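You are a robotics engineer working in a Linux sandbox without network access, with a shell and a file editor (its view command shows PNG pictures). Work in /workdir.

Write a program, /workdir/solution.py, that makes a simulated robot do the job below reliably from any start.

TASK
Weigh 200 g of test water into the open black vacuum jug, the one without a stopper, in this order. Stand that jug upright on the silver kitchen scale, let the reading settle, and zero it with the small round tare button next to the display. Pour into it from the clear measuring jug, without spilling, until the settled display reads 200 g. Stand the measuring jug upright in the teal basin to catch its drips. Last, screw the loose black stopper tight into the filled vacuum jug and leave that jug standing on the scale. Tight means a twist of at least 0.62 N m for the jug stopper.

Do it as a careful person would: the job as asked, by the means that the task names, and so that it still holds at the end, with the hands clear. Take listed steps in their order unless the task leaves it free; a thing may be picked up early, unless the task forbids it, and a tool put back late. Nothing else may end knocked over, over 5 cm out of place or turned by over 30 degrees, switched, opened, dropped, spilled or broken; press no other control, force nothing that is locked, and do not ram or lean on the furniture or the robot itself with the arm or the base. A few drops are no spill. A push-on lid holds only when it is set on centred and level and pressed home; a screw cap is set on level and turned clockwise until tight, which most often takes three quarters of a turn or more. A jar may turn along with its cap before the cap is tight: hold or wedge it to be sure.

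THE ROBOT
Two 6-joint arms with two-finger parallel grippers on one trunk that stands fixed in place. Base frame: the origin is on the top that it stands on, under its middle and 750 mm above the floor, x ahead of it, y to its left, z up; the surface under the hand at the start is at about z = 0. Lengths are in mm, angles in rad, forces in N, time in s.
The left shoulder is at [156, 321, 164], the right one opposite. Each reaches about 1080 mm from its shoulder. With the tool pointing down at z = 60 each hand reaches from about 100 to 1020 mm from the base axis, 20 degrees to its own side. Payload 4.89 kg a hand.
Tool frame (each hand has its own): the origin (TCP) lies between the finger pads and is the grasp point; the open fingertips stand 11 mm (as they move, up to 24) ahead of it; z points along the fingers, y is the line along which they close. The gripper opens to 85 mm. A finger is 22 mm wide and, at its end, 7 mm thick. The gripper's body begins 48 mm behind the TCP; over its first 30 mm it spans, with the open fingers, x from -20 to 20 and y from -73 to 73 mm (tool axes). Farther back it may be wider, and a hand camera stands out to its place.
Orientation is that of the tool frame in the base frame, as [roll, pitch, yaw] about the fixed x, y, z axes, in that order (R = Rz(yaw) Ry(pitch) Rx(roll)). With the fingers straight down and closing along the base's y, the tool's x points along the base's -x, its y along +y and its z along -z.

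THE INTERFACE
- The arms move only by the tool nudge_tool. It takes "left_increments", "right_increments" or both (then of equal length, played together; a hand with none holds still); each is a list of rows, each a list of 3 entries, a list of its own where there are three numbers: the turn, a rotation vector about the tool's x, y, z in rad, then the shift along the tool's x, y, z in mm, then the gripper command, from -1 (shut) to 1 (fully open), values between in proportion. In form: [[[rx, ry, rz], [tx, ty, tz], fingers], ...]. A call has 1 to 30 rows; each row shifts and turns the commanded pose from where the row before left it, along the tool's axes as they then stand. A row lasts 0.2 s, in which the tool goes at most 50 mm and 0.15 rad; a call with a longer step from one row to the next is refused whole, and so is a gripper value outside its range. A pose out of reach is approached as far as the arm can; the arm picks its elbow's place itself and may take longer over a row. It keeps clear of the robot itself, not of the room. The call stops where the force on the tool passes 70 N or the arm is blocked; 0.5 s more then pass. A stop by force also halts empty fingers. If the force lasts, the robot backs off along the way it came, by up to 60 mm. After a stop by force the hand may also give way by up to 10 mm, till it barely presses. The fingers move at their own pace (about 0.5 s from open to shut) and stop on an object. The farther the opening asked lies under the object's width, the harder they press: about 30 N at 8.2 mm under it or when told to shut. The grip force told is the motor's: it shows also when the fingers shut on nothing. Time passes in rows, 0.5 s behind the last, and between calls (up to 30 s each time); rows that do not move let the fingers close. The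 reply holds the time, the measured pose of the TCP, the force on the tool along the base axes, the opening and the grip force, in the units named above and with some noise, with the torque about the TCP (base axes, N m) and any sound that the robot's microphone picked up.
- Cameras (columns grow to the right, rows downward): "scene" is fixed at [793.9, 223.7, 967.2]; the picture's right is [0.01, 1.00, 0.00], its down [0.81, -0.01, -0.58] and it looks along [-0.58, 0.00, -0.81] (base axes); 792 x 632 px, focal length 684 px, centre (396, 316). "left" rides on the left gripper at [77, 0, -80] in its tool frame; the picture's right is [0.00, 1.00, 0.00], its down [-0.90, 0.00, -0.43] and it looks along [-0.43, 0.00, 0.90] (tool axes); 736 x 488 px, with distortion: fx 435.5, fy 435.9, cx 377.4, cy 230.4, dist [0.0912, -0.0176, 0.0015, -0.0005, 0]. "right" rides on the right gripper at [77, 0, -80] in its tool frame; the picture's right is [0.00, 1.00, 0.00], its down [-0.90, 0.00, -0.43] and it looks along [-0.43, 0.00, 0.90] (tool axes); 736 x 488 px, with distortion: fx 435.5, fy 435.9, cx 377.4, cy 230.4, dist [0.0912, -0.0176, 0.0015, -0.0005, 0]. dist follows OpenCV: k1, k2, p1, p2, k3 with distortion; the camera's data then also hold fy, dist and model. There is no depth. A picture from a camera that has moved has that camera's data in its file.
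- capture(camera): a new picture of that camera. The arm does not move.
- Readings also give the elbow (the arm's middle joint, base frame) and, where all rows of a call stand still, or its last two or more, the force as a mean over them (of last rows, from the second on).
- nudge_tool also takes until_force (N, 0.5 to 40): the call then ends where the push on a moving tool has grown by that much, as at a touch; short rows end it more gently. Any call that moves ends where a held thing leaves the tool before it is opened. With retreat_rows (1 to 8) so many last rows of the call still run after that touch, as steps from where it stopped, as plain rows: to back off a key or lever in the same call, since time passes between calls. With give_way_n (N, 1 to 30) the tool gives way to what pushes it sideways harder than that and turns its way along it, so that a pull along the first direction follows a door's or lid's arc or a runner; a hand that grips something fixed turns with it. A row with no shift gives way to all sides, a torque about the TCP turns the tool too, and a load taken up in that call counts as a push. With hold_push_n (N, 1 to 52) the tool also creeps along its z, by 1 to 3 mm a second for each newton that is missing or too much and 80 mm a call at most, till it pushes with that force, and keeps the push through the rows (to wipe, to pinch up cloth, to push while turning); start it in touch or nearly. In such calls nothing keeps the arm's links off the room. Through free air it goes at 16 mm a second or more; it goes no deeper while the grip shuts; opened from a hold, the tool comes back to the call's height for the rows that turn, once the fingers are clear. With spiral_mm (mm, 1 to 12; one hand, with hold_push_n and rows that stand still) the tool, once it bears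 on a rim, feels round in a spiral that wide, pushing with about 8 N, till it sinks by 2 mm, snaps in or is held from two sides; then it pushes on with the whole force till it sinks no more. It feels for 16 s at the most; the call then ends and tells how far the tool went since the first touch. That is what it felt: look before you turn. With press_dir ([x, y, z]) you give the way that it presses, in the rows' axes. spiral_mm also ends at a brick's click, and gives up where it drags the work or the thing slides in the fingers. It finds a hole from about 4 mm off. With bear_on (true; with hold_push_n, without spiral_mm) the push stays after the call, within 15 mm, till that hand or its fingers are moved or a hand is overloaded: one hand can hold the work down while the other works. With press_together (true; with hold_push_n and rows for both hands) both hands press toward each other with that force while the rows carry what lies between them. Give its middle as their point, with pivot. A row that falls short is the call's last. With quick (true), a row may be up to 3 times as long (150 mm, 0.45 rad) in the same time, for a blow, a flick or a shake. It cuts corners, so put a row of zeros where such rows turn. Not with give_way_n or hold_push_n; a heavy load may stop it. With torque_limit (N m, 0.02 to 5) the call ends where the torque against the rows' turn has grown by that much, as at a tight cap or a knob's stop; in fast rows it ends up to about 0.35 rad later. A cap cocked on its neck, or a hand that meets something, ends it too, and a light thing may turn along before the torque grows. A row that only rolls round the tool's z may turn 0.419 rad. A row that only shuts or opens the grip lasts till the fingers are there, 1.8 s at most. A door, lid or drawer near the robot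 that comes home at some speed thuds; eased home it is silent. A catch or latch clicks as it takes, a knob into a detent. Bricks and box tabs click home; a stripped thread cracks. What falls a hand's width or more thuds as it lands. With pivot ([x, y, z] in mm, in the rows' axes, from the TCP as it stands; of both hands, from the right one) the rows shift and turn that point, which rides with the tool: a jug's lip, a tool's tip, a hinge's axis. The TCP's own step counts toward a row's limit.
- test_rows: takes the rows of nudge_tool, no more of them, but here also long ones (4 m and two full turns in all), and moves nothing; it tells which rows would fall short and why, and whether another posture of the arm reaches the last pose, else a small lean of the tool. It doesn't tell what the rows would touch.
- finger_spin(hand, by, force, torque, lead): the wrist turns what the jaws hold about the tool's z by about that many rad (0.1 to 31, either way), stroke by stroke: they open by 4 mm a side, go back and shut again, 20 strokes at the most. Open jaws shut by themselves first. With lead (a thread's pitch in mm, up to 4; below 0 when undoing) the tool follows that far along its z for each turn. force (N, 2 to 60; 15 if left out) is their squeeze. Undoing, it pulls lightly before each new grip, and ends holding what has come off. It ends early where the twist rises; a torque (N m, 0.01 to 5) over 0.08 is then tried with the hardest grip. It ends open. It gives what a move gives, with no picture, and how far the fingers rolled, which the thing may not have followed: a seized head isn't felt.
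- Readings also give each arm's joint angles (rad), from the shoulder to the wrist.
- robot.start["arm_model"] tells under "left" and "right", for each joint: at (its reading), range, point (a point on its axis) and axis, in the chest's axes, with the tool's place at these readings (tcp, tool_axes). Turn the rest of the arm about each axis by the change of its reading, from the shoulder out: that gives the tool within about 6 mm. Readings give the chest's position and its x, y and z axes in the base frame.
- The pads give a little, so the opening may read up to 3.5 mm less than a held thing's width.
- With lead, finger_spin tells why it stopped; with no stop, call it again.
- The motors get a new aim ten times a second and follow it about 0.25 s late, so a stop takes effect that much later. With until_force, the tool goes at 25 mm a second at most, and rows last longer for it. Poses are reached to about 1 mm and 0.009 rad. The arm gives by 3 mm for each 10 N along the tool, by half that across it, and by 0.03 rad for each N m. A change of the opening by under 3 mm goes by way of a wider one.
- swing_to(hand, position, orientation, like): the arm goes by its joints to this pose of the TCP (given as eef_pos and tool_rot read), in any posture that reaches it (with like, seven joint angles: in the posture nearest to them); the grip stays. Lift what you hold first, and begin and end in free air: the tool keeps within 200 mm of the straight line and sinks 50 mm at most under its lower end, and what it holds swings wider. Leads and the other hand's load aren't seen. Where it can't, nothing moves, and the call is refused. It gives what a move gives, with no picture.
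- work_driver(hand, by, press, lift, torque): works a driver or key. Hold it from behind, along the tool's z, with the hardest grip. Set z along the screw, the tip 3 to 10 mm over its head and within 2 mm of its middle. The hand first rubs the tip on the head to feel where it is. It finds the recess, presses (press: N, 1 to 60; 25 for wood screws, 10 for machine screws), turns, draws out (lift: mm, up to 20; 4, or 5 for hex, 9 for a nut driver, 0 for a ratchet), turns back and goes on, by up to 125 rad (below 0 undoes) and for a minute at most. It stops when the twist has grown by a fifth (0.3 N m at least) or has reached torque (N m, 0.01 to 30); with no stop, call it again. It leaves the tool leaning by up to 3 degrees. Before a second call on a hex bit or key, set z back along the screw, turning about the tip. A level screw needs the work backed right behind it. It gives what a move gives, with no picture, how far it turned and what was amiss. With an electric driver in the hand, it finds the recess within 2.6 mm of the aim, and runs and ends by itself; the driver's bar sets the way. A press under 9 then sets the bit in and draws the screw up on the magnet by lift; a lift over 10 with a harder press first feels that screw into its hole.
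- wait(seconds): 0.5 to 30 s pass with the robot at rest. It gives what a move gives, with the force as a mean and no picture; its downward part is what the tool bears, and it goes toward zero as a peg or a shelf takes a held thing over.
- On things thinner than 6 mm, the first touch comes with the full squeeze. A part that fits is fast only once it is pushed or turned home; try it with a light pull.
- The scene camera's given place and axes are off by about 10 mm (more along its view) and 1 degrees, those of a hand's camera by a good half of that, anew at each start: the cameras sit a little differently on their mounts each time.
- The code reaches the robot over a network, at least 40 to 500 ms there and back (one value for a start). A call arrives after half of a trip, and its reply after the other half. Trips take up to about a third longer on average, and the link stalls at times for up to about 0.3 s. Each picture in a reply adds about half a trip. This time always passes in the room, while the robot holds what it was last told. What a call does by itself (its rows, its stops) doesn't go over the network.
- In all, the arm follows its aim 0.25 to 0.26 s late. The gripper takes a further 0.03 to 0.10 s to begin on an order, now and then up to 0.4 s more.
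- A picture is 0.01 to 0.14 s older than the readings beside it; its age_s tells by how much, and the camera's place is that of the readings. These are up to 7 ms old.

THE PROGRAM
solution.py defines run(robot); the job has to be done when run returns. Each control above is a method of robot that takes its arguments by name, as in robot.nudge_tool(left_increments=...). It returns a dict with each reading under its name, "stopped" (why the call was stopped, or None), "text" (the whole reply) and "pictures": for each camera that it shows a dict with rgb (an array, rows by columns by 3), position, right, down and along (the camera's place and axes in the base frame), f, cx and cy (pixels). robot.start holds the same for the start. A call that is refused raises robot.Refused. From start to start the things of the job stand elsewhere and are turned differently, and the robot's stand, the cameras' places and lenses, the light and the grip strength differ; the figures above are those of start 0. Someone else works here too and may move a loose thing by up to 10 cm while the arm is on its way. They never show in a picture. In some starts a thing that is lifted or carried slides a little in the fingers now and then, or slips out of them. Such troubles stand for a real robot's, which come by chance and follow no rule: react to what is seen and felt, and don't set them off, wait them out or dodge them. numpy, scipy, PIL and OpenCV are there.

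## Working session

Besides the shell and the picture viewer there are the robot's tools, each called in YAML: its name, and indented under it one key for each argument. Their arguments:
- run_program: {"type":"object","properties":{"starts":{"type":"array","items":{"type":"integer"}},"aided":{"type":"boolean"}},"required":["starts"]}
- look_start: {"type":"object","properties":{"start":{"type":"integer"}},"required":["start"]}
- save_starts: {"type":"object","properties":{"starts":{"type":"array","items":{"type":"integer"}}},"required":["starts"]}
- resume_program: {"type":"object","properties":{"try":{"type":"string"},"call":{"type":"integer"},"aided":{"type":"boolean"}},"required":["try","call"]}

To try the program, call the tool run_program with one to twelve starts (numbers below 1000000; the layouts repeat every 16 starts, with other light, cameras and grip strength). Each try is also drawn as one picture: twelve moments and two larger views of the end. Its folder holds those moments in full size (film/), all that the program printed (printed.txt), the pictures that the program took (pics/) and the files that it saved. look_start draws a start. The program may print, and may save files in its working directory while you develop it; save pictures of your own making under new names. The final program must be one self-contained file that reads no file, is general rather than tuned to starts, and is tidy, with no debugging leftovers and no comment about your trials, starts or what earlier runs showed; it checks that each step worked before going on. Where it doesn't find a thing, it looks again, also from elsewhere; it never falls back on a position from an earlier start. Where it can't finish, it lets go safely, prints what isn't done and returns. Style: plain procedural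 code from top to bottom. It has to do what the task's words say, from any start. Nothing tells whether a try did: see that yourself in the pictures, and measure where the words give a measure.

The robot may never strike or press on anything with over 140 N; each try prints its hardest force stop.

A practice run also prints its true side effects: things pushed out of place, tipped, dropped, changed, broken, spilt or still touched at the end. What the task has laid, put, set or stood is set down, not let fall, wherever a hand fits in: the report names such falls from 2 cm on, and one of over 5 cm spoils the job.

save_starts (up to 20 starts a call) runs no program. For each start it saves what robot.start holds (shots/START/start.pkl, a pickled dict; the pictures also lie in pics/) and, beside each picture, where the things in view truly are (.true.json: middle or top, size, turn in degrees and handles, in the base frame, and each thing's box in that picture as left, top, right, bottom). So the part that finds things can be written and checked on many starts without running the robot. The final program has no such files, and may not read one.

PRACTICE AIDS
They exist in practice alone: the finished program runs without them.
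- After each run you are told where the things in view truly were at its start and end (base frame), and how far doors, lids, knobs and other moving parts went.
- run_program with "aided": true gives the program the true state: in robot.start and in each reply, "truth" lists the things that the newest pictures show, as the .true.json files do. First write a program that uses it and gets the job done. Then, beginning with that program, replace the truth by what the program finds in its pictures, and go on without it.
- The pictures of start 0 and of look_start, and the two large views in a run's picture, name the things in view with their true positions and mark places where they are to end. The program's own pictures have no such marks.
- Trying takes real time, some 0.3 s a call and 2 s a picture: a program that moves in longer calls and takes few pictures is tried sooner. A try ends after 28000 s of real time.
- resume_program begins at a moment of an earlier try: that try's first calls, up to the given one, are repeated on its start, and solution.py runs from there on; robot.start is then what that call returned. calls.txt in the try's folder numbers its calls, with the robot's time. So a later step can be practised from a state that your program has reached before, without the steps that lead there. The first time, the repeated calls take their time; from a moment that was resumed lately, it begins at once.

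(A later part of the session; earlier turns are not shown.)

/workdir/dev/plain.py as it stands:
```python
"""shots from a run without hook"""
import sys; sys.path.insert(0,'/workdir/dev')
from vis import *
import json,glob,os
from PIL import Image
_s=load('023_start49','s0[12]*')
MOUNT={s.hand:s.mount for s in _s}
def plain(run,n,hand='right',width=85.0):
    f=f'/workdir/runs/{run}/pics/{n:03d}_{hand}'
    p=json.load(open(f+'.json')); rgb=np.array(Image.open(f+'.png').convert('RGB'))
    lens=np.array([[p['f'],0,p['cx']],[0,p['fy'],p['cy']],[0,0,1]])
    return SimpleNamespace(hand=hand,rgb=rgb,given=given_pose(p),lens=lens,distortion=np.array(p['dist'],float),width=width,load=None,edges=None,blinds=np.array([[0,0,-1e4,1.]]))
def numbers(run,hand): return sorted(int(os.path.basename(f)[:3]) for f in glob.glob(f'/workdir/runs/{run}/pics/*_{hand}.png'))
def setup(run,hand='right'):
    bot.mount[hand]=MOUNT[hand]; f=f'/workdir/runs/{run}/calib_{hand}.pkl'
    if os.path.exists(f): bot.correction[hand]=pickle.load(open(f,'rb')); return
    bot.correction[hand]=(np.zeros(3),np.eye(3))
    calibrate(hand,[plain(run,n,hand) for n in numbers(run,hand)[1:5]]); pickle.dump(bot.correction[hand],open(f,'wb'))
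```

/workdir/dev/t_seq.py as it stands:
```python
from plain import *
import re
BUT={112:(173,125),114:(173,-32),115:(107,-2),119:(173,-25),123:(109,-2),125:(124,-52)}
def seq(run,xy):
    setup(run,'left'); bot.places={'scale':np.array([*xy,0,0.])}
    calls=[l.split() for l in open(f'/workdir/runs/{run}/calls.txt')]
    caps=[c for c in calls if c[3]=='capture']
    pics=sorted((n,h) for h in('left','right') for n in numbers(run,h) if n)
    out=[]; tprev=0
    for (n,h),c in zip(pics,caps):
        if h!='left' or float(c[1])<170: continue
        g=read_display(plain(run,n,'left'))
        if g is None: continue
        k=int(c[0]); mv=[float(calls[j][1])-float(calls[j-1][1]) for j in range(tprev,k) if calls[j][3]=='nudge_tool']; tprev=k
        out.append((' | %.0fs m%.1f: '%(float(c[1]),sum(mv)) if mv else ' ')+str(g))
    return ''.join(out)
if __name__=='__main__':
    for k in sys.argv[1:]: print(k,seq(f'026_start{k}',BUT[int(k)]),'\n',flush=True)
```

run_program:
  starts: [160,161,163,164,168,170]
  aided: false

```text
start 160: the program ran to its end; ended at 824 s after 592 calls; force stops 0; side effects: none; picture: runs/035_start160/film.png
truly, at the start (base frame, mm): vacuum jug middle [346.0, 396.0, 100.0], turned -179.0 degrees; kitchen scale pan top [258.0, 177.0, 18.0], turned -90.0 degrees; kitchen scale tare button middle [173.0, 125.0, 19.0], slid to -0.0 (shut 0.0, open 2.0); measuring jug middle [420.0, -88.0, 73.0], turned -90.0 degrees; basin top [460.0, 157.0, 4.0], turned -90.0 degrees; tester head middle [537.0, 580.0, 394.0], slid to 0.0 (shut 0.0, open 107.0); limit switch plunger middle [600.0, 525.0, 265.0], slid to -0.0 (shut 0.0, open 8.0); plastic basin middle [460.0, 157.0, 28.0], turned -90.0 degrees; batch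 card middle [600.0, 107.0, 0.0], turned -87.0 degrees; ink pad middle [600.0, -53.0, 8.0], turned -90.0 degrees; jug base middle [240.0, -123.0, 90.0], turned 78.0 degrees; pressure screw middle [240.0, -123.0, 81.0], turned to -0.0 degrees (shut 0.0, open 180.0)
truly, at the end (base frame, mm): vacuum jug middle [281.0, 182.0, 118.0], turned 179.0 degrees; kitchen scale tare button middle [173.0, 125.0, 19.0], slid to -0.0 (shut 0.0, open 2.0); measuring jug middle [460.0, 151.0, 77.0], turned -90.0 degrees; basin top [460.0, 157.0, 4.0], turned -90.0 degrees; jug stopper middle [262.0, 182.0, 219.0], turned -22.0 degrees; kitchen scale middle [240.0, 177.0, 9.0], turned -90.0 degrees; red main switch middle [579.0, -402.0, 81.0], turned to 90.0 degrees (shut 0.0, open 90.0)
truly, parts that move: kitchen scale tare button slides from 0 (shut) to 2 (open) mm: -0 at the start, -0 to 1.5 on the way, -0 at the end; tester head slides from 0 (shut) to 107 (open) mm: 0 at the start, 0 to 0 on the way, 0 at the end; limit switch plunger slides from 0 (shut) to 8 (open) mm: -0 at the start, -0 to -0 on the way, -0 at the end; pressure screw turns from 0 (shut) to 180 (open) degrees: -0 at the start, -0 to -0 on the way, -0 at the end; red main switch turns from 0 (shut) to 90 (open) degrees: 90 at the start, 90 to 90 on the way, 90 at the end; yellow test button slides from 0 (shut) to 4 (open) mm: -0 at the start, -0 to -0 on the way, -0 at the end
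Trying to pour 200 g of water: the right arm was stopped on its way (stopped in row 9 (right hand): the held thing left the tool; the commanded pose is now the measured one).
The job is done.

start 161: the program ran to its end; ended at 843 s after 494 calls; force stops 0; side effects: none; picture: runs/035_start161/film.png
truly, at the start (base frame, mm): vacuum jug middle [245.0, 401.0, 100.0], turned -83.0 degrees; kitchen scale pan top [194.0, 200.0, 18.0], turned -90.0 degrees; kitchen scale tare button middle [109.0, 148.0, 19.0], slid to -0.0 (shut 0.0, open 2.0); measuring jug middle [356.0, -65.0, 73.0], turned -90.0 degrees; basin top [396.0, 180.0, 4.0], turned -90.0 degrees; tester head middle [537.0, 730.0, 394.0], slid to 0.0 (shut 0.0, open 107.0); limit switch plunger middle [600.0, 675.0, 265.0], slid to -0.0 (shut 0.0, open 8.0)
truly, at the end (base frame, mm): vacuum jug middle [218.0, 204.0, 118.0], turned 179.0 degrees; kitchen scale tare button middle [109.0, 148.0, 19.0], slid to -0.0 (shut 0.0, open 2.0); measuring jug middle [399.0, 178.0, 77.0], turned -90.0 degrees; jug stopper middle [199.0, 205.0, 219.0], turned -22.0 degrees; red main switch middle [579.0, -252.0, 81.0], turned to 90.0 degrees (shut 0.0, open 90.0); green start button middle [579.0, -308.0, 75.0], slid to -0.0 (shut 0.0, open 4.0); red stop button middle [579.0, -352.0, 75.0], slid to -0.0 (shut 0.0, open 4.0); kitchen scale middle [176.0, 200.0, 9.0], turned -90.0 degrees; belt speed dial middle [579.0, -408.0, 81.0], turned to 0.0 degrees (shut 0.0, open 90.0)
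truly, parts that move: kitchen scale tare button slides from 0 (shut) to 2 (open) mm: -0 at the start, -0 to 1.5 on the way, -0 at the end; tester head slides from 0 (shut) to 107 (open) mm: 0 at the start, 0 to 0 on the way, 0 at the end; limit switch plunger slides from 0 (shut) to 8 (open) mm: -0 at the start, -0 to -0 on the way, -0 at the end; red main switch turns from 0 (shut) to 90 (open) degrees: 90 at the start, 90 to 90 on the way, 90 at the end; green start button slides from 0 (shut) to 4 (open) mm: -0 at the start, -0 to -0 on the way, -0 at the end; red stop button slides from 0 (shut) to 4 (open) mm: -0 at the start, -0 to -0 on the way, -0 at the end; belt speed dial turns from 0 (shut) to 90 (open) degrees: 0 at the start, 0 to 0 on the way, 0 at the end; pressure screw turns from 0 (shut) to 180 (open) degrees: -0 at the start, -0 to -0 on the way, -0 at the end
The job is done.

start 163: the program ran to its end; ended at 733 s after 495 calls; force stops 0; side effects: none; picture: runs/035_start163/film.png
truly, at the start (base frame, mm): vacuum jug middle [235.0, 332.0, 100.0], turned -75.0 degrees; kitchen scale pan top [192.0, 50.0, 18.0], turned -90.0 degrees; kitchen scale tare button middle [107.0, -2.0, 19.0], slid to -0.0 (shut 0.0, open 2.0); measuring jug middle [354.0, -215.0, 73.0], turned -90.0 degrees; basin top [401.0, 48.0, 4.0], turned 86.0 degrees; tester head middle [537.0, 580.0, 394.0], slid to 0.0 (shut 0.0, open 107.0); plastic basin middle [401.0, 48.0, 28.0], turned 86.0 degrees; batch card middle [534.0, -20.0, 0.0], turned -87.0 degrees
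truly, at the end (base frame, mm): vacuum jug middle [216.0, 53.0, 118.0], turned 179.0 degrees; kitchen scale tare button middle [107.0, -2.0, 19.0], slid to -0.0 (shut 0.0, open 2.0); measuring jug middle [401.0, 45.0, 77.0], turned -91.0 degrees; basin top [401.0, 48.0, 4.0], turned 86.0 degrees; jug stopper middle [197.0, 54.0, 219.0], turned -22.0 degrees; kitchen scale middle [174.0, 50.0, 9.0], turned -90.0 degrees; red main switch middle [579.0, -402.0, 81.0], turned to 90.0 degrees (shut 0.0, open 90.0); rubber stamp middle [534.0, -290.0, 39.0], turned -90.0 degrees
truly, parts that move: kitchen scale tare button slides from 0 (shut) to 2 (open) mm: -0 at the start, -0 to 1 on the way, -0 at the end; tester head slides from 0 (shut) to 107 (open) mm: 0 at the start, 0 to 0 on the way, 0 at the end; red main switch turns from 0 (shut) to 90 (open) degrees: 90 at the start, 90 to 90 on the way, 90 at the end; pressure screw turns from 0 (shut) to 180 (open) degrees: 0 at the start, 0 to 0 on the way, 0 at the end; green start button slides from 0 (shut) to 4 (open) mm: -0 at the start, -0 to -0 on the way, -0 at the end; red stop button slides from 0 (shut) to 4 (open) mm: -0 at the start, -0 to -0 on the way, -0 at the end
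The job is done.

start 164: the program ran to its end; ended at 640 s after 478 calls; force stops 0; side effects: none; picture: runs/035_start164/film.png
truly, at the start (base frame, mm): vacuum jug middle [308.0, 449.0, 100.0], turned -20.0 degrees; kitchen scale pan top [201.0, 200.0, 18.0], turned -90.0 degrees; kitchen scale tare button middle [116.0, 148.0, 19.0], slid to -0.0 (shut 0.0, open 2.0); measuring jug middle [362.0, -134.0, 73.0], turned -105.0 degrees; basin top [403.0, 180.0, 4.0], turned -90.0 degrees; tester head middle [537.0, 730.0, 394.0], slid to 0.0 (shut 0.0, open 107.0); limit switch plunger middle [600.0, 675.0, 265.0], slid to -0.0 (shut 0.0, open 8.0); yellow test button middle [414.0, 920.0, 95.0], slid to -0.0 (shut 0.0, open 4.0); ink pad middle [543.0, -30.0, 8.0], turned -90.0 degrees; rubber stamp middle [543.0, -140.0, 39.0], turned -90.0 degrees; plastic basin middle [403.0, 180.0, 28.0], turned -90.0 degrees; batch card middle [543.0, 130.0, 0.0], turned -87.0 degrees; red main switch middle [579.0, -252.0, 81.0], turned to 90.0 degrees (shut 0.0, open 90.0)
truly, at the end (base frame, mm): vacuum jug middle [225.0, 204.0, 118.0], turned 180.0 degrees; kitchen scale tare button middle [116.0, 148.0, 19.0], slid to -0.0 (shut 0.0, open 2.0); measuring jug middle [406.0, 178.0, 77.0], turned -90.0 degrees; basin top [403.0, 180.0, 4.0], turned -90.0 degrees; jug stopper middle [207.0, 204.0, 219.0], turned -24.0 degrees; red main switch middle [579.0, -252.0, 81.0], turned to 90.0 degrees (shut 0.0, open 90.0); green start button middle [579.0, -308.0, 75.0], slid to -0.0 (shut 0.0, open 4.0); red stop button middle [579.0, -352.0, 75.0], slid to -0.0 (shut 0.0, open 4.0); kitchen scale middle [183.0, 200.0, 9.0], turned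 -90.0 degrees; belt speed dial middle [579.0, -408.0, 81.0], turned to 0.0 degrees (shut 0.0, open 90.0)
truly, parts that move: kitchen scale tare button slides from 0 (shut) to 2 (open) mm: -0 at the start, -0 to 1.6 on the way, -0 at the end; tester head slides from 0 (shut) to 107 (open) mm: 0 at the start, 0 to 0 on the way, 0 at the end; limit switch plunger slides from 0 (shut) to 8 (open) mm: -0 at the start, -0 to -0 on the way, -0 at the end; yellow test button slides from 0 (shut) to 4 (open) mm: -0 at the start, -0 to -0 on the way, -0 at the end; red main switch turns from 0 (shut) to 90 (open) degrees: 90 at the start, 90 to 90 on the way, 90 at the end; green start button slides from 0 (shut) to 4 (open) mm: -0 at the start, -0 to -0 on the way, -0 at the end; red stop button slides from 0 (shut) to 4 (open) mm: -0 at the start, -0 to -0 on the way, -0 at the end; belt speed dial turns from 0 (shut) to 90 (open) degrees: 0 at the start, 0 to 0 on the way, 0 at the end
The job is done.

start 168: the program ran to its end; ended at 722 s after 532 calls; force stops 0; side effects: none; picture: runs/035_start168/film.png
truly, at the start (base frame, mm): vacuum jug middle [283.0, 340.0, 100.0], turned 107.0 degrees; kitchen scale pan top [218.0, 50.0, 18.0], turned -90.0 degrees; kitchen scale tare button middle [133.0, -2.0, 19.0], slid to -0.0 (shut 0.0, open 2.0); measuring jug middle [380.0, -215.0, 73.0], turned -90.0 degrees; basin top [420.0, 30.0, 4.0], turned -90.0 degrees; tester head middle [537.0, 580.0, 394.0], slid to 0.0 (shut 0.0, open 107.0); limit switch plunger middle [600.0, 526.0, 265.0], slid to -0.0 (shut 0.0, open 8.0); red main switch middle [579.0, -402.0, 81.0], turned to 90.0 degrees (shut 0.0, open 90.0); green start button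 middle [579.0, -458.0, 75.0], slid to -0.0 (shut 0.0, open 4.0); rubber stamp middle [560.0, -290.0, 39.0], turned -90.0 degrees; red stop button middle [579.0, -502.0, 75.0], slid to -0.0 (shut 0.0, open 4.0); ink pad middle [560.0, -180.0, 8.0], turned -90.0 degrees
truly, at the end (base frame, mm): vacuum jug middle [242.0, 55.0, 118.0], turned 180.0 degrees; kitchen scale tare button middle [133.0, -2.0, 19.0], slid to -0.0 (shut 0.0, open 2.0); measuring jug middle [419.0, 27.0, 77.0], turned -90.0 degrees; basin top [420.0, 30.0, 4.0], turned -90.0 degrees; jug stopper middle [224.0, 56.0, 219.0], turned -22.0 degrees; kitchen scale middle [200.0, 50.0, 9.0], turned -90.0 degrees; red main switch middle [579.0, -402.0, 81.0], turned to 90.0 degrees (shut 0.0, open 90.0); rubber stamp middle [560.0, -290.0, 39.0], turned -90.0 degrees
truly, parts that move: kitchen scale tare button slides from 0 (shut) to 2 (open) mm: -0 at the start, -0 to 1.7 on the way, -0 at the end; tester head slides from 0 (shut) to 107 (open) mm: 0 at the start, 0 to 0 on the way, 0 at the end; limit switch plunger slides from 0 (shut) to 8 (open) mm: -0 at the start, -0 to -0 on the way, -0 at the end; red main switch turns from 0 (shut) to 90 (open) degrees: 90 at the start, 90 to 90 on the way, 90 at the end; green start button slides from 0 (shut) to 4 (open) mm: -0 at the start, -0 to -0 on the way, -0 at the end; red stop button slides from 0 (shut) to 4 (open) mm: -0 at the start, -0 to -0 on the way, -0 at the end; pressure screw turns from 0 (shut) to 180 (open) degrees: -0 at the start, -0 to -0 on the way, -0 at the end
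The job is done.

start 170: the program ran to its end; ended at 861 s after 491 calls; force stops 0; side effects: none; picture: runs/035_start170/film.png
truly, at the start (base frame, mm): vacuum jug middle [288.0, 434.0, 100.0], turned -90.0 degrees; kitchen scale pan top [258.0, 132.0, 18.0], turned -90.0 degrees; kitchen scale tare button middle [173.0, 80.0, 19.0], slid to -0.0 (shut 0.0, open 2.0); measuring jug middle [420.0, -133.0, 73.0], turned -90.0 degrees; basin top [457.0, 87.0, 4.0], turned -89.0 degrees; tester head middle [537.0, 580.0, 394.0], slid to 0.0 (shut 0.0, open 107.0); limit switch plunger middle [600.0, 525.0, 265.0], slid to -0.0 (shut 0.0, open 8.0); plastic basin middle [457.0, 87.0, 28.0], turned -89.0 degrees
truly, at the end (base frame, mm): vacuum jug middle [278.0, 138.0, 118.0], turned -176.0 degrees; kitchen scale tare button middle [173.0, 80.0, 19.0], slid to -0.0 (shut 0.0, open 2.0); measuring jug middle [457.0, 85.0, 77.0], turned -90.0 degrees; basin top [457.0, 87.0, 4.0], turned -89.0 degrees; jug stopper middle [260.0, 136.0, 219.0], turned -30.0 degrees; kitchen scale middle [240.0, 132.0, 9.0], turned -90.0 degrees; red main switch middle [579.0, -402.0, 81.0], turned to 90.0 degrees (shut 0.0, open 90.0); rubber stamp middle [600.0, -208.0, 39.0], turned -90.0 degrees
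truly, parts that move: kitchen scale tare button slides from 0 (shut) to 2 (open) mm: -0 at the start, -0 to 1.7 on the way, -0 at the end; tester head slides from 0 (shut) to 107 (open) mm: 0 at the start, 0 to 0 on the way, 0 at the end; limit switch plunger slides from 0 (shut) to 8 (open) mm: -0 at the start, -0 to -0 on the way, -0 at the end; pressure screw turns from 0 (shut) to 180 (open) degrees: -0 at the start, -0 to -0 on the way, -0 at the end; red main switch turns from 0 (shut) to 90 (open) degrees: 90 at the start, 90 to 90 on the way, 90 at the end; yellow test button slides from 0 (shut) to 4 (open) mm: -0 at the start, -0 to -0 on the way, -0 at the end
The job is done.
```

```bash
cd /workdir; cmp solution.py dev/solution_035.py && echo same; cat > dev/t_seq2.py <<'EOF'
from t_seq import *
import sys
B={160:(173,125),161:(109,148),163:(107,-2),164:(116,148),168:(133,-2),170:(173,80)}
for k in map(int,sys.argv[1:]): print(k,seq(f'035_start{k}',B[k]),'\n',flush=True)
EOF
cd dev; (python3 t_seq2.py 160 161 163 > /tmp/q1.txt 2>&1 & python3 t_seq2.py 164 168 170 > /tmp/q2.txt 2>&1; wait); cat /tmp/q1.txt /tmp/q2.txt
```

```text
same
160  | 170s m-698.3: 464 | 180s m7.8: 464 | 204s m14.6: 0 0 0 0 | 228s m15.3: 0 0 0 0 | 318s m63.1: 0 | 374s m30.1: 0 0 0 0 | 417s m25.3: 0 0 | 431s m6.4: 0 0 0 | 437s m2.5: 0 0 | 441s m2.5: 0 0 | 444s m2.4: 8 18 | 448s m2.5: 43 58 68 | 454s m2.6: 95 112 123 130 | 460s m2.4: 148 160 167 172 176 179 182 183 | 470s m1.6: 184 186 187 | 474s m1.4: 189 192 | 478s m2.3: 191 191 191 | 487s m6.3: 191 191 191 | 497s m6.3: 191 191 191 | 508s m7.5: 193 193 193 | 517s m6.3: 193 193 193 | 527s m6.3: 195 195 195 | 535s m5.5: 195 195 195 | 544s m5.6: 197 197 197 | 552s m4.7: 197 197 197 | 561s m5.2: 198 198 198 | 569s m4.7: 198 198 198 | 577s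 m4.9: 198 198 198 | 585s m4.9: 199 199 199 | 592s m4.4: 199 199 199 | 600s m4.4: 200 200 200 | 610s m6.4: 200 200 200 | 822s m165.6: 234 

161  | 197s m-710.1: 464 464 464 464 | 213s m8.5: 464 | 236s m13.6: 0 0 0 0 | 269s m18.1: 0 0 0 0 | 323s m28.4: 0 0 | 336s m5.5: 0 0 0 | 344s m3.0: 0 0 | 351s m3.0: 0 0 | 357s m3.0: 2 6 | 363s m2.9: 23 40 49 | 371s m2.9: 74 91 100 | 379s m3.0: 128 147 157 163 166 | 390s m2.0: 171 178 183 185 186 | 401s m2.1: 184 188 190 191 192 194 | 414s m2.6: 194 194 194 | 426s m6.4: 195 195 195 | 438s m6.0: 195 195 195 | 450s m6.5: 196 196 196 | 462s m6.1: 196 196 196 | 473s m6.1: 197 197 197 | 485s m5.7: 198 198 198 | 496s m5.2: 198 198 198 | 506s m5.2: 198 198 198 | 517s m5.3: 199 199 199 | 528s m4.9: 199 199 199 | 538s m4.9: 199 199 199 | 549s m4.9: 199 199 199 | 559s m4.8: 199 199 199 | 570s m4.8: 199 199 199 | 580s m4.7: 200 200 200 | 592s m7.2: 200 200 200 

163  | 184s m-598.1: 464 464 464 464 | 225s m26.5: 0 0 0 0 | 290s m45.4: 0 0 0 0 | 340s m29.1: 0 0 | 351s m5.0: 0 0 0 | 358s m2.6: 0 0 | 362s m2.5: 0 0 | 367s m2.7: 7 20 | 371s m2.6: 46 62 73 | 377s m2.7: 100 116 126 133 137 | 386s m2.3: 148 158 164 169 172 174 | 395s m1.7: 177 184 | 399s m2.4: 183 183 183 | 407s m4.3: 183 184 | 410s m1.6: 185 187 188 | 415s m1.5: 190 193 | 419s m2.4: 197 197 197 | 428s m4.9: 197 197 197 | 437s m4.8: 197 197 197 | 446s m4.9: 197 197 197 | 455s m5.3: 198 198 198 | 464s m4.9: 198 198 198 | 472s m4.9: 199 199 199 | 481s m4.5: 199 199 199 | 489s m4.5: 199 199 199 | 498s m4.6: 200 200 200 | 508s m6.8: 200 200 200 

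164  | 176s m-505.4: 464 464 464 464 | 188s m7.0: 464 | 209s m12.4: 0 0 0 0 | 233s m16.1: 0 0 0 0 | 274s m23.1: 0 0 | 284s m4.7: 0 0 0 | 289s m2.4: 0 0 | 293s m2.4: 0 0 | 297s m2.5: 2 8 | 301s m2.6: 27 36 | 305s m2.5: 67 83 93 | 310s m2.4: 121 134 143 150 155 159 | 317s m1.8: 169 176 181 185 188 190 192 192 | 328s m2.0: 190 190 190 | 335s m4.1: 190 190 | 338s m1.3: 191 193 | 341s m2.1: 196 196 196 | 349s m5.1: 196 196 196 | 357s m5.1: 196 196 196 | 366s m5.5: 197 197 197 | 374s m5.2: 198 198 198 | 382s m4.5: 198 198 198 | 390s m4.6: 199 199 199 | 397s m4.2: 199 199 199 | 404s m4.3: 199 199 199 | 412s m4.3: 199 199 199 | 419s m4.3: 199 199 199 | 427s m4.3: 200 200 200 | 436s m6.6: 200 200 200 

168  | 175s m-591.7: 464 464 464 464 | 192s m10.7: 464 | 213s m15.0: 0 0 0 0 | 269s m41.0: 0 0 0 0 | 312s m24.7: 0 0 | 324s m5.5: 0 0 0 | 330s m2.4: 0 0 | 334s m2.6: 0 0 | 338s m2.5: 8 20 | 342s m2.5: 46 62 72 | 348s m2.6: 97 113 123 129 | 354s m2.3: 149 160 167 174 178 180 | 362s m1.5: 183 189 | 365s m2.2: 188 188 188 | 373s m4.2: 188 188 | 375s m1.3: 188 190 192 194 | 381s m2.1: 195 195 195 | 390s m5.5: 196 196 196 | 398s m5.1: 196 196 196 | 407s m5.6: 197 197 197 | 416s m5.2: 198 198 198 | 424s m4.6: 198 198 198 | 432s m4.7: 198 198 198 | 440s m4.8: 198 198 198 | 448s m4.7: 199 199 199 | 456s m4.3: 199 199 199 | 463s m4.4: 199 199 199 | 471s m4.4: 199 199 199 | 479s m4.4: 199 199 199 | 486s m4.4: 199 199 199 | 494s m4.3: 200 200 200 | 503s m6.4: 200 200 200 

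170  | 209s m-719.1: 464 464 464 464 | 227s m9.0: 464 | 251s m14.3: 0 0 0 0 | 283s m17.2: 0 0 0 0 | 340s m30.1: 0 0 | 359s m7.9: 0 0 0 | 368s m3.0: 0 0 | 374s m3.0: 0 0 | 380s m3.2: 8 20 | 387s m3.2: 45 63 72 | 395s m3.2: 102 120 131 137 | 405s m2.7: 150 162 168 173 175 | 417s m2.0: 179 184 186 188 190 191 190 | 433s m1.9: 188 189 | 438s m1.8: 191 193 | 443s m2.6: 195 195 195 | 455s m6.2: 195 195 195 | 467s m6.0: 195 195 195 | 480s m6.5: 197 197 197 | 491s m5.6: 197 197 197 | 503s m5.6: 198 198 198 | 514s m5.2: 199 199 199 | 525s m5.0: 199 199 199 | 535s m5.0: 199 199 199 | 546s m4.9: 199 199 199 | 557s m4.7: 199 199 199 | 568s m4.8: 199 199 199 | 578s m4.9: 199 199 199 | 589s m4.8: 200 200 200 | 601s m7.4: 200 200 200 
```

View /workdir/runs/035_start160/film.png

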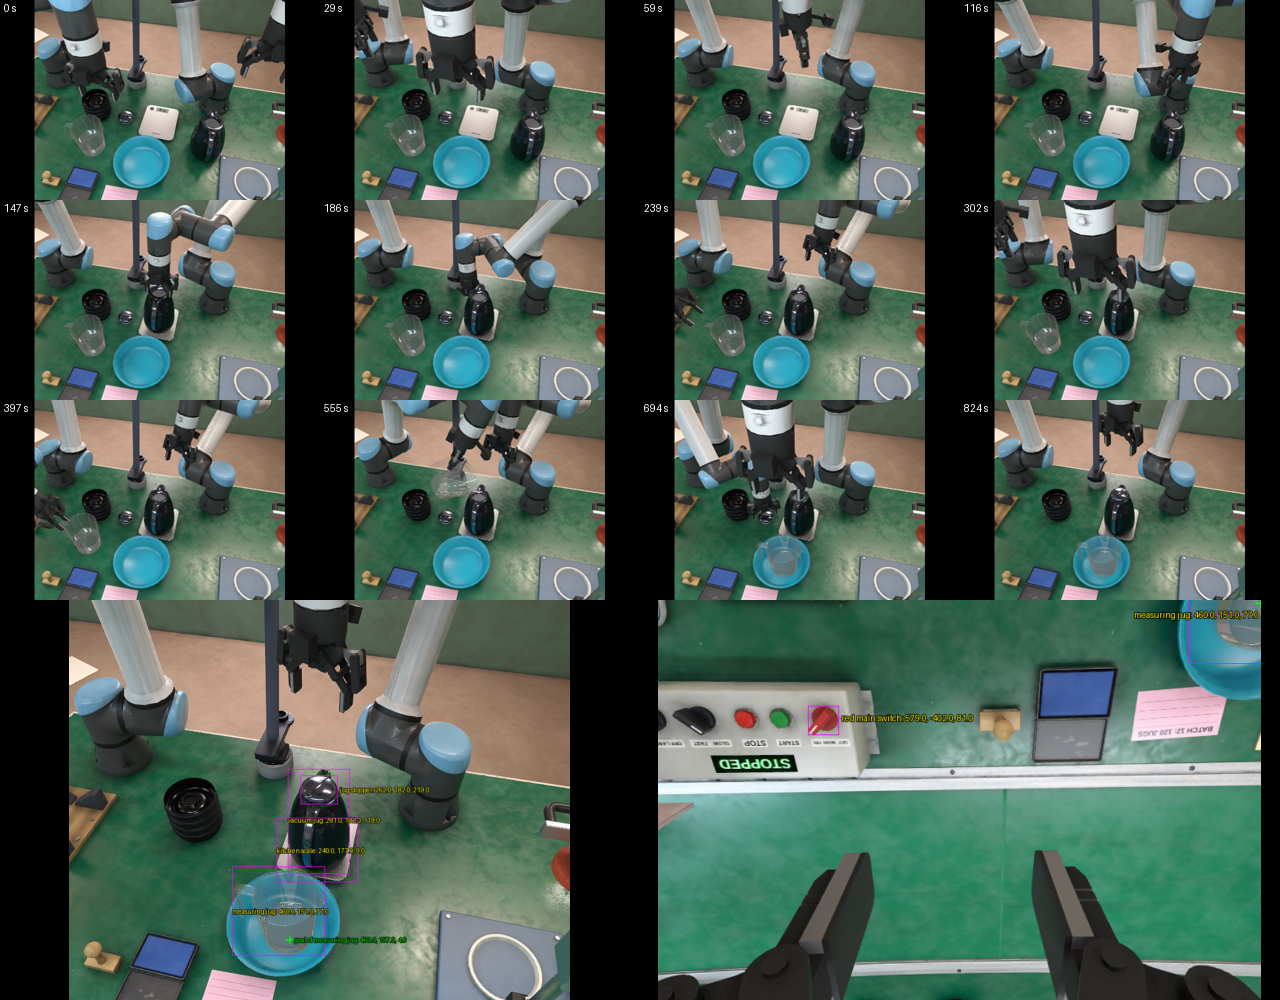

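run_program:
  starts: [165,172,174,175]
  aided: false

```text
start 165: the program ran to its end; ended at 784 s after 481 calls; force stops 0; side effects: none; picture: runs/036_start165/film.png
truly, at the start (base frame, mm): vacuum jug middle [247.0, 326.0, 100.0], turned 39.0 degrees; kitchen scale pan top [258.0, 69.0, 18.0], turned -90.0 degrees; kitchen scale tare button middle [173.0, 17.0, 19.0], slid to -0.0 (shut 0.0, open 2.0); measuring jug middle [424.0, -180.0, 73.0], turned 111.0 degrees; basin top [460.0, 49.0, 4.0], turned -90.0 degrees; tester head middle [537.0, 530.0, 394.0], slid to 0.0 (shut 0.0, open 107.0); limit switch plunger middle [600.0, 475.0, 265.0], slid to -0.0 (shut 0.0, open 8.0); red main switch middle [579.0, -452.0, 81.0], turned to 90.0 degrees (shut 0.0, open 90.0); rubber stamp middle [600.0, -271.0, 39.0], turned -90.0 degrees; green start button middle [579.0, -508.0, 75.0], slid to -0.0 (shut 0.0, open 4.0); jug base middle [240.0, -231.0, 90.0], turned 78.0 degrees; pressure screw middle [240.0, -231.0, 81.0], turned to -0.0 degrees (shut 0.0, open 180.0); ink pad middle [600.0, -161.0, 8.0], turned -90.0 degrees
truly, at the end (base frame, mm): vacuum jug middle [280.0, 75.0, 118.0], turned 180.0 degrees; kitchen scale tare button middle [173.0, 17.0, 19.0], slid to -0.0 (shut 0.0, open 2.0); measuring jug middle [460.0, 45.0, 77.0], turned -90.0 degrees; basin top [460.0, 49.0, 4.0], turned -90.0 degrees; jug stopper middle [261.0, 75.0, 219.0], turned -23.0 degrees; kitchen scale middle [240.0, 69.0, 9.0], turned -90.0 degrees
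truly, parts that move: kitchen scale tare button slides from 0 (shut) to 2 (open) mm: -0 at the start, -0 to 1.6 on the way, -0 at the end; tester head slides from 0 (shut) to 107 (open) mm: 0 at the start, 0 to 0 on the way, 0 at the end; limit switch plunger slides from 0 (shut) to 8 (open) mm: -0 at the start, -0 to -0 on the way, -0 at the end; red main switch turns from 0 (shut) to 90 (open) degrees: 90 at the start, 90 to 90 on the way, 90 at the end; green start button slides from 0 (shut) to 4 (open) mm: -0 at the start, -0 to -0 on the way, -0 at the end; pressure screw turns from 0 (shut) to 180 (open) degrees: -0 at the start, -0 to -0 on the way, -0 at the end
The job is done.

start 172: the program ran to its end; ended at 857 s after 519 calls; force stops 0; side effects: none; picture: runs/036_start172/film.png
truly, at the start (base frame, mm): vacuum jug middle [324.0, 527.0, 100.0], turned -28.0 degrees; kitchen scale pan top [184.0, 200.0, 18.0], turned -90.0 degrees; kitchen scale tare button middle [99.0, 148.0, 19.0], slid to -0.0 (shut 0.0, open 2.0); measuring jug middle [346.0, -65.0, 73.0], turned -90.0 degrees; basin top [386.0, 180.0, 4.0], turned -90.0 degrees; tester head middle [537.0, 730.0, 394.0], slid to 0.0 (shut 0.0, open 107.0); plastic basin middle [386.0, 180.0, 28.0], turned -90.0 degrees; jug base middle [166.0, -100.0, 90.0], turned 78.0 degrees; pressure screw middle [166.0, -100.0, 81.0], turned to -0.0 degrees (shut 0.0, open 180.0)
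truly, at the end (base frame, mm): vacuum jug middle [209.0, 205.0, 118.0], turned 179.0 degrees; kitchen scale tare button middle [99.0, 148.0, 19.0], slid to -0.0 (shut 0.0, open 2.0); measuring jug middle [387.0, 177.0, 77.0], turned -89.0 degrees; basin top [386.0, 180.0, 4.0], turned -90.0 degrees; jug stopper middle [190.0, 206.0, 219.0], turned -25.0 degrees; spray bottle trigger middle [383.0, -475.0, 225.0], turned to -0.0 degrees (shut 0.0, open 20.0); red main switch middle [579.0, -252.0, 81.0], turned to 90.0 degrees (shut 0.0, open 90.0); green start button middle [579.0, -308.0, 75.0], slid to -0.0 (shut 0.0, open 4.0); red stop button middle [579.0, -352.0, 75.0], slid to -0.0 (shut 0.0, open 4.0); kitchen scale middle [166.0, 200.0, 9.0], turned -90.0 degrees; belt speed dial middle [579.0, -408.0, 81.0], turned to 0.0 degrees (shut 0.0, open 90.0)
truly, parts that move: kitchen scale tare button slides from 0 (shut) to 2 (open) mm: -0 at the start, -0 to 1.6 on the way, -0 at the end; tester head slides from 0 (shut) to 107 (open) mm: 0 at the start, 0 to 0 on the way, 0 at the end; pressure screw turns from 0 (shut) to 180 (open) degrees: -0 at the start, -0 to -0 on the way, -0 at the end; spray bottle trigger turns from 0 (shut) to 20 (open) degrees: -0 at the start, -0 to -0 on the way, -0 at the end; red main switch turns from 0 (shut) to 90 (open) degrees: 90 at the start, 90 to 90 on the way, 90 at the end; green start button slides from 0 (shut) to 4 (open) mm: -0 at the start, -0 to -0 on the way, -0 at the end; red stop button slides from 0 (shut) to 4 (open) mm: -0 at the start, -0 to -0 on the way, -0 at the end; belt speed dial turns from 0 (shut) to 90 (open) degrees: 0 at the start, 0 to 0 on the way, 0 at the end
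The job is done.

start 174: the program ran to its end; ended at 885 s after 522 calls; force stops 0; side effects: none; picture: runs/036_start174/film.png
truly, at the start (base frame, mm): vacuum jug middle [375.0, 176.0, 100.0], turned 152.0 degrees; kitchen scale pan top [230.0, -50.0, 18.0], turned -90.0 degrees; kitchen scale tare button middle [145.0, -102.0, 19.0], slid to -0.0 (shut 0.0, open 2.0); measuring jug middle [392.0, -315.0, 73.0], turned -90.0 degrees; basin top [432.0, -70.0, 4.0], turned -90.0 degrees; limit switch plunger middle [600.0, 425.0, 265.0], slid to -0.0 (shut 0.0, open 8.0); red main switch middle [579.0, -502.0, 81.0], turned to 90.0 degrees (shut 0.0, open 90.0); rubber stamp middle [572.0, -390.0, 39.0], turned -90.0 degrees; ink pad middle [572.0, -280.0, 8.0], turned -90.0 degrees
truly, at the end (base frame, mm): vacuum jug middle [252.0, -46.0, 118.0], turned 179.0 degrees; kitchen scale tare button middle [145.0, -102.0, 19.0], slid to -0.0 (shut 0.0, open 2.0); measuring jug middle [432.0, -72.0, 77.0], turned -90.0 degrees; basin top [432.0, -70.0, 4.0], turned -90.0 degrees; jug stopper middle [234.0, -46.0, 219.0], turned -23.0 degrees; kitchen scale middle [212.0, -50.0, 9.0], turned -90.0 degrees
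truly, parts that move: kitchen scale tare button slides from 0 (shut) to 2 (open) mm: -0 at the start, -0 to 1.6 on the way, -0 at the end; limit switch plunger slides from 0 (shut) to 8 (open) mm: -0 at the start, -0 to -0 on the way, -0 at the end; red main switch turns from 0 (shut) to 90 (open) degrees: 90 at the start, 90 to 90 on the way, 90 at the end; pressure screw turns from 0 (shut) to 180 (open) degrees: -0 at the start, -0 to -0 on the way, -0 at the end; tester head slides from 0 (shut) to 107 (open) mm: 0 at the start, 0 to 0 on the way, 0 at the end; spray bottle trigger turns from 0 (shut) to 20 (open) degrees: -0 at the start, -0 to -0 on the way, -0 at the end; green start button slides from 0 (shut) to 4 (open) mm: -0 at the start, -0 to -0 on the way, -0 at the end
The job is done.

start 175: the program ran to its end; ended at 689 s after 508 calls; force stops 0; side effects: none; picture: runs/036_start175/film.png
truly, at the start (base frame, mm): vacuum jug middle [329.0, 533.0, 100.0], turned -74.0 degrees; kitchen scale pan top [163.0, 200.0, 18.0], turned -90.0 degrees; kitchen scale tare button middle [78.0, 148.0, 19.0], slid to -0.0 (shut 0.0, open 2.0); measuring jug middle [325.0, -65.0, 73.0], turned -90.0 degrees; basin top [383.0, 220.0, 4.0], turned 92.0 degrees; batch card middle [505.0, 130.0, 0.0], turned -87.0 degrees; ink pad middle [505.0, -30.0, 8.0], turned -90.0 degrees; plastic basin middle [383.0, 220.0, 28.0], turned 92.0 degrees; rubber stamp middle [505.0, -140.0, 39.0], turned -90.0 degrees
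truly, at the end (base frame, mm): vacuum jug middle [190.0, 204.0, 118.0], turned -180.0 degrees; kitchen scale tare button middle [78.0, 148.0, 19.0], slid to -0.0 (shut 0.0, open 2.0); measuring jug middle [384.0, 219.0, 77.0], turned -90.0 degrees; basin top [383.0, 220.0, 4.0], turned 92.0 degrees; jug stopper middle [171.0, 204.0, 218.0], turned 65.0 degrees; red main switch middle [579.0, -252.0, 81.0], turned to 90.0 degrees (shut 0.0, open 90.0); green start button middle [579.0, -308.0, 75.0], slid to -0.0 (shut 0.0, open 4.0); red stop button middle [579.0, -352.0, 75.0], slid to -0.0 (shut 0.0, open 4.0); kitchen scale middle [145.0, 200.0, 9.0], turned -90.0 degrees; belt speed dial middle [579.0, -408.0, 81.0], turned to 0.0 degrees (shut 0.0, open 90.0)
truly, parts that move: kitchen scale tare button slides from 0 (shut) to 2 (open) mm: -0 at the start, -0 to 1.7 on the way, -0 at the end; red main switch turns from 0 (shut) to 90 (open) degrees: 90 at the start, 90 to 90 on the way, 90 at the end; green start button slides from 0 (shut) to 4 (open) mm: -0 at the start, -0 to -0 on the way, -0 at the end; pressure screw turns from 0 (shut) to 180 (open) degrees: -0 at the start, -0 to -0 on the way, -0 at the end; spray bottle trigger turns from 0 (shut) to 20 (open) degrees: -0 at the start, -0 to -0 on the way, -0 at the end; red stop button slides from 0 (shut) to 4 (open) mm: -0 at the start, -0 to -0 on the way, -0 at the end; yellow test button slides from 0 (shut) to 4 (open) mm: -0 at the start, -0 to -0 on the way, -0 at the end; belt speed dial turns from 0 (shut) to 90 (open) degrees: 0 at the start, 0 to 0 on the way, 0 at the end
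The job is done.
```

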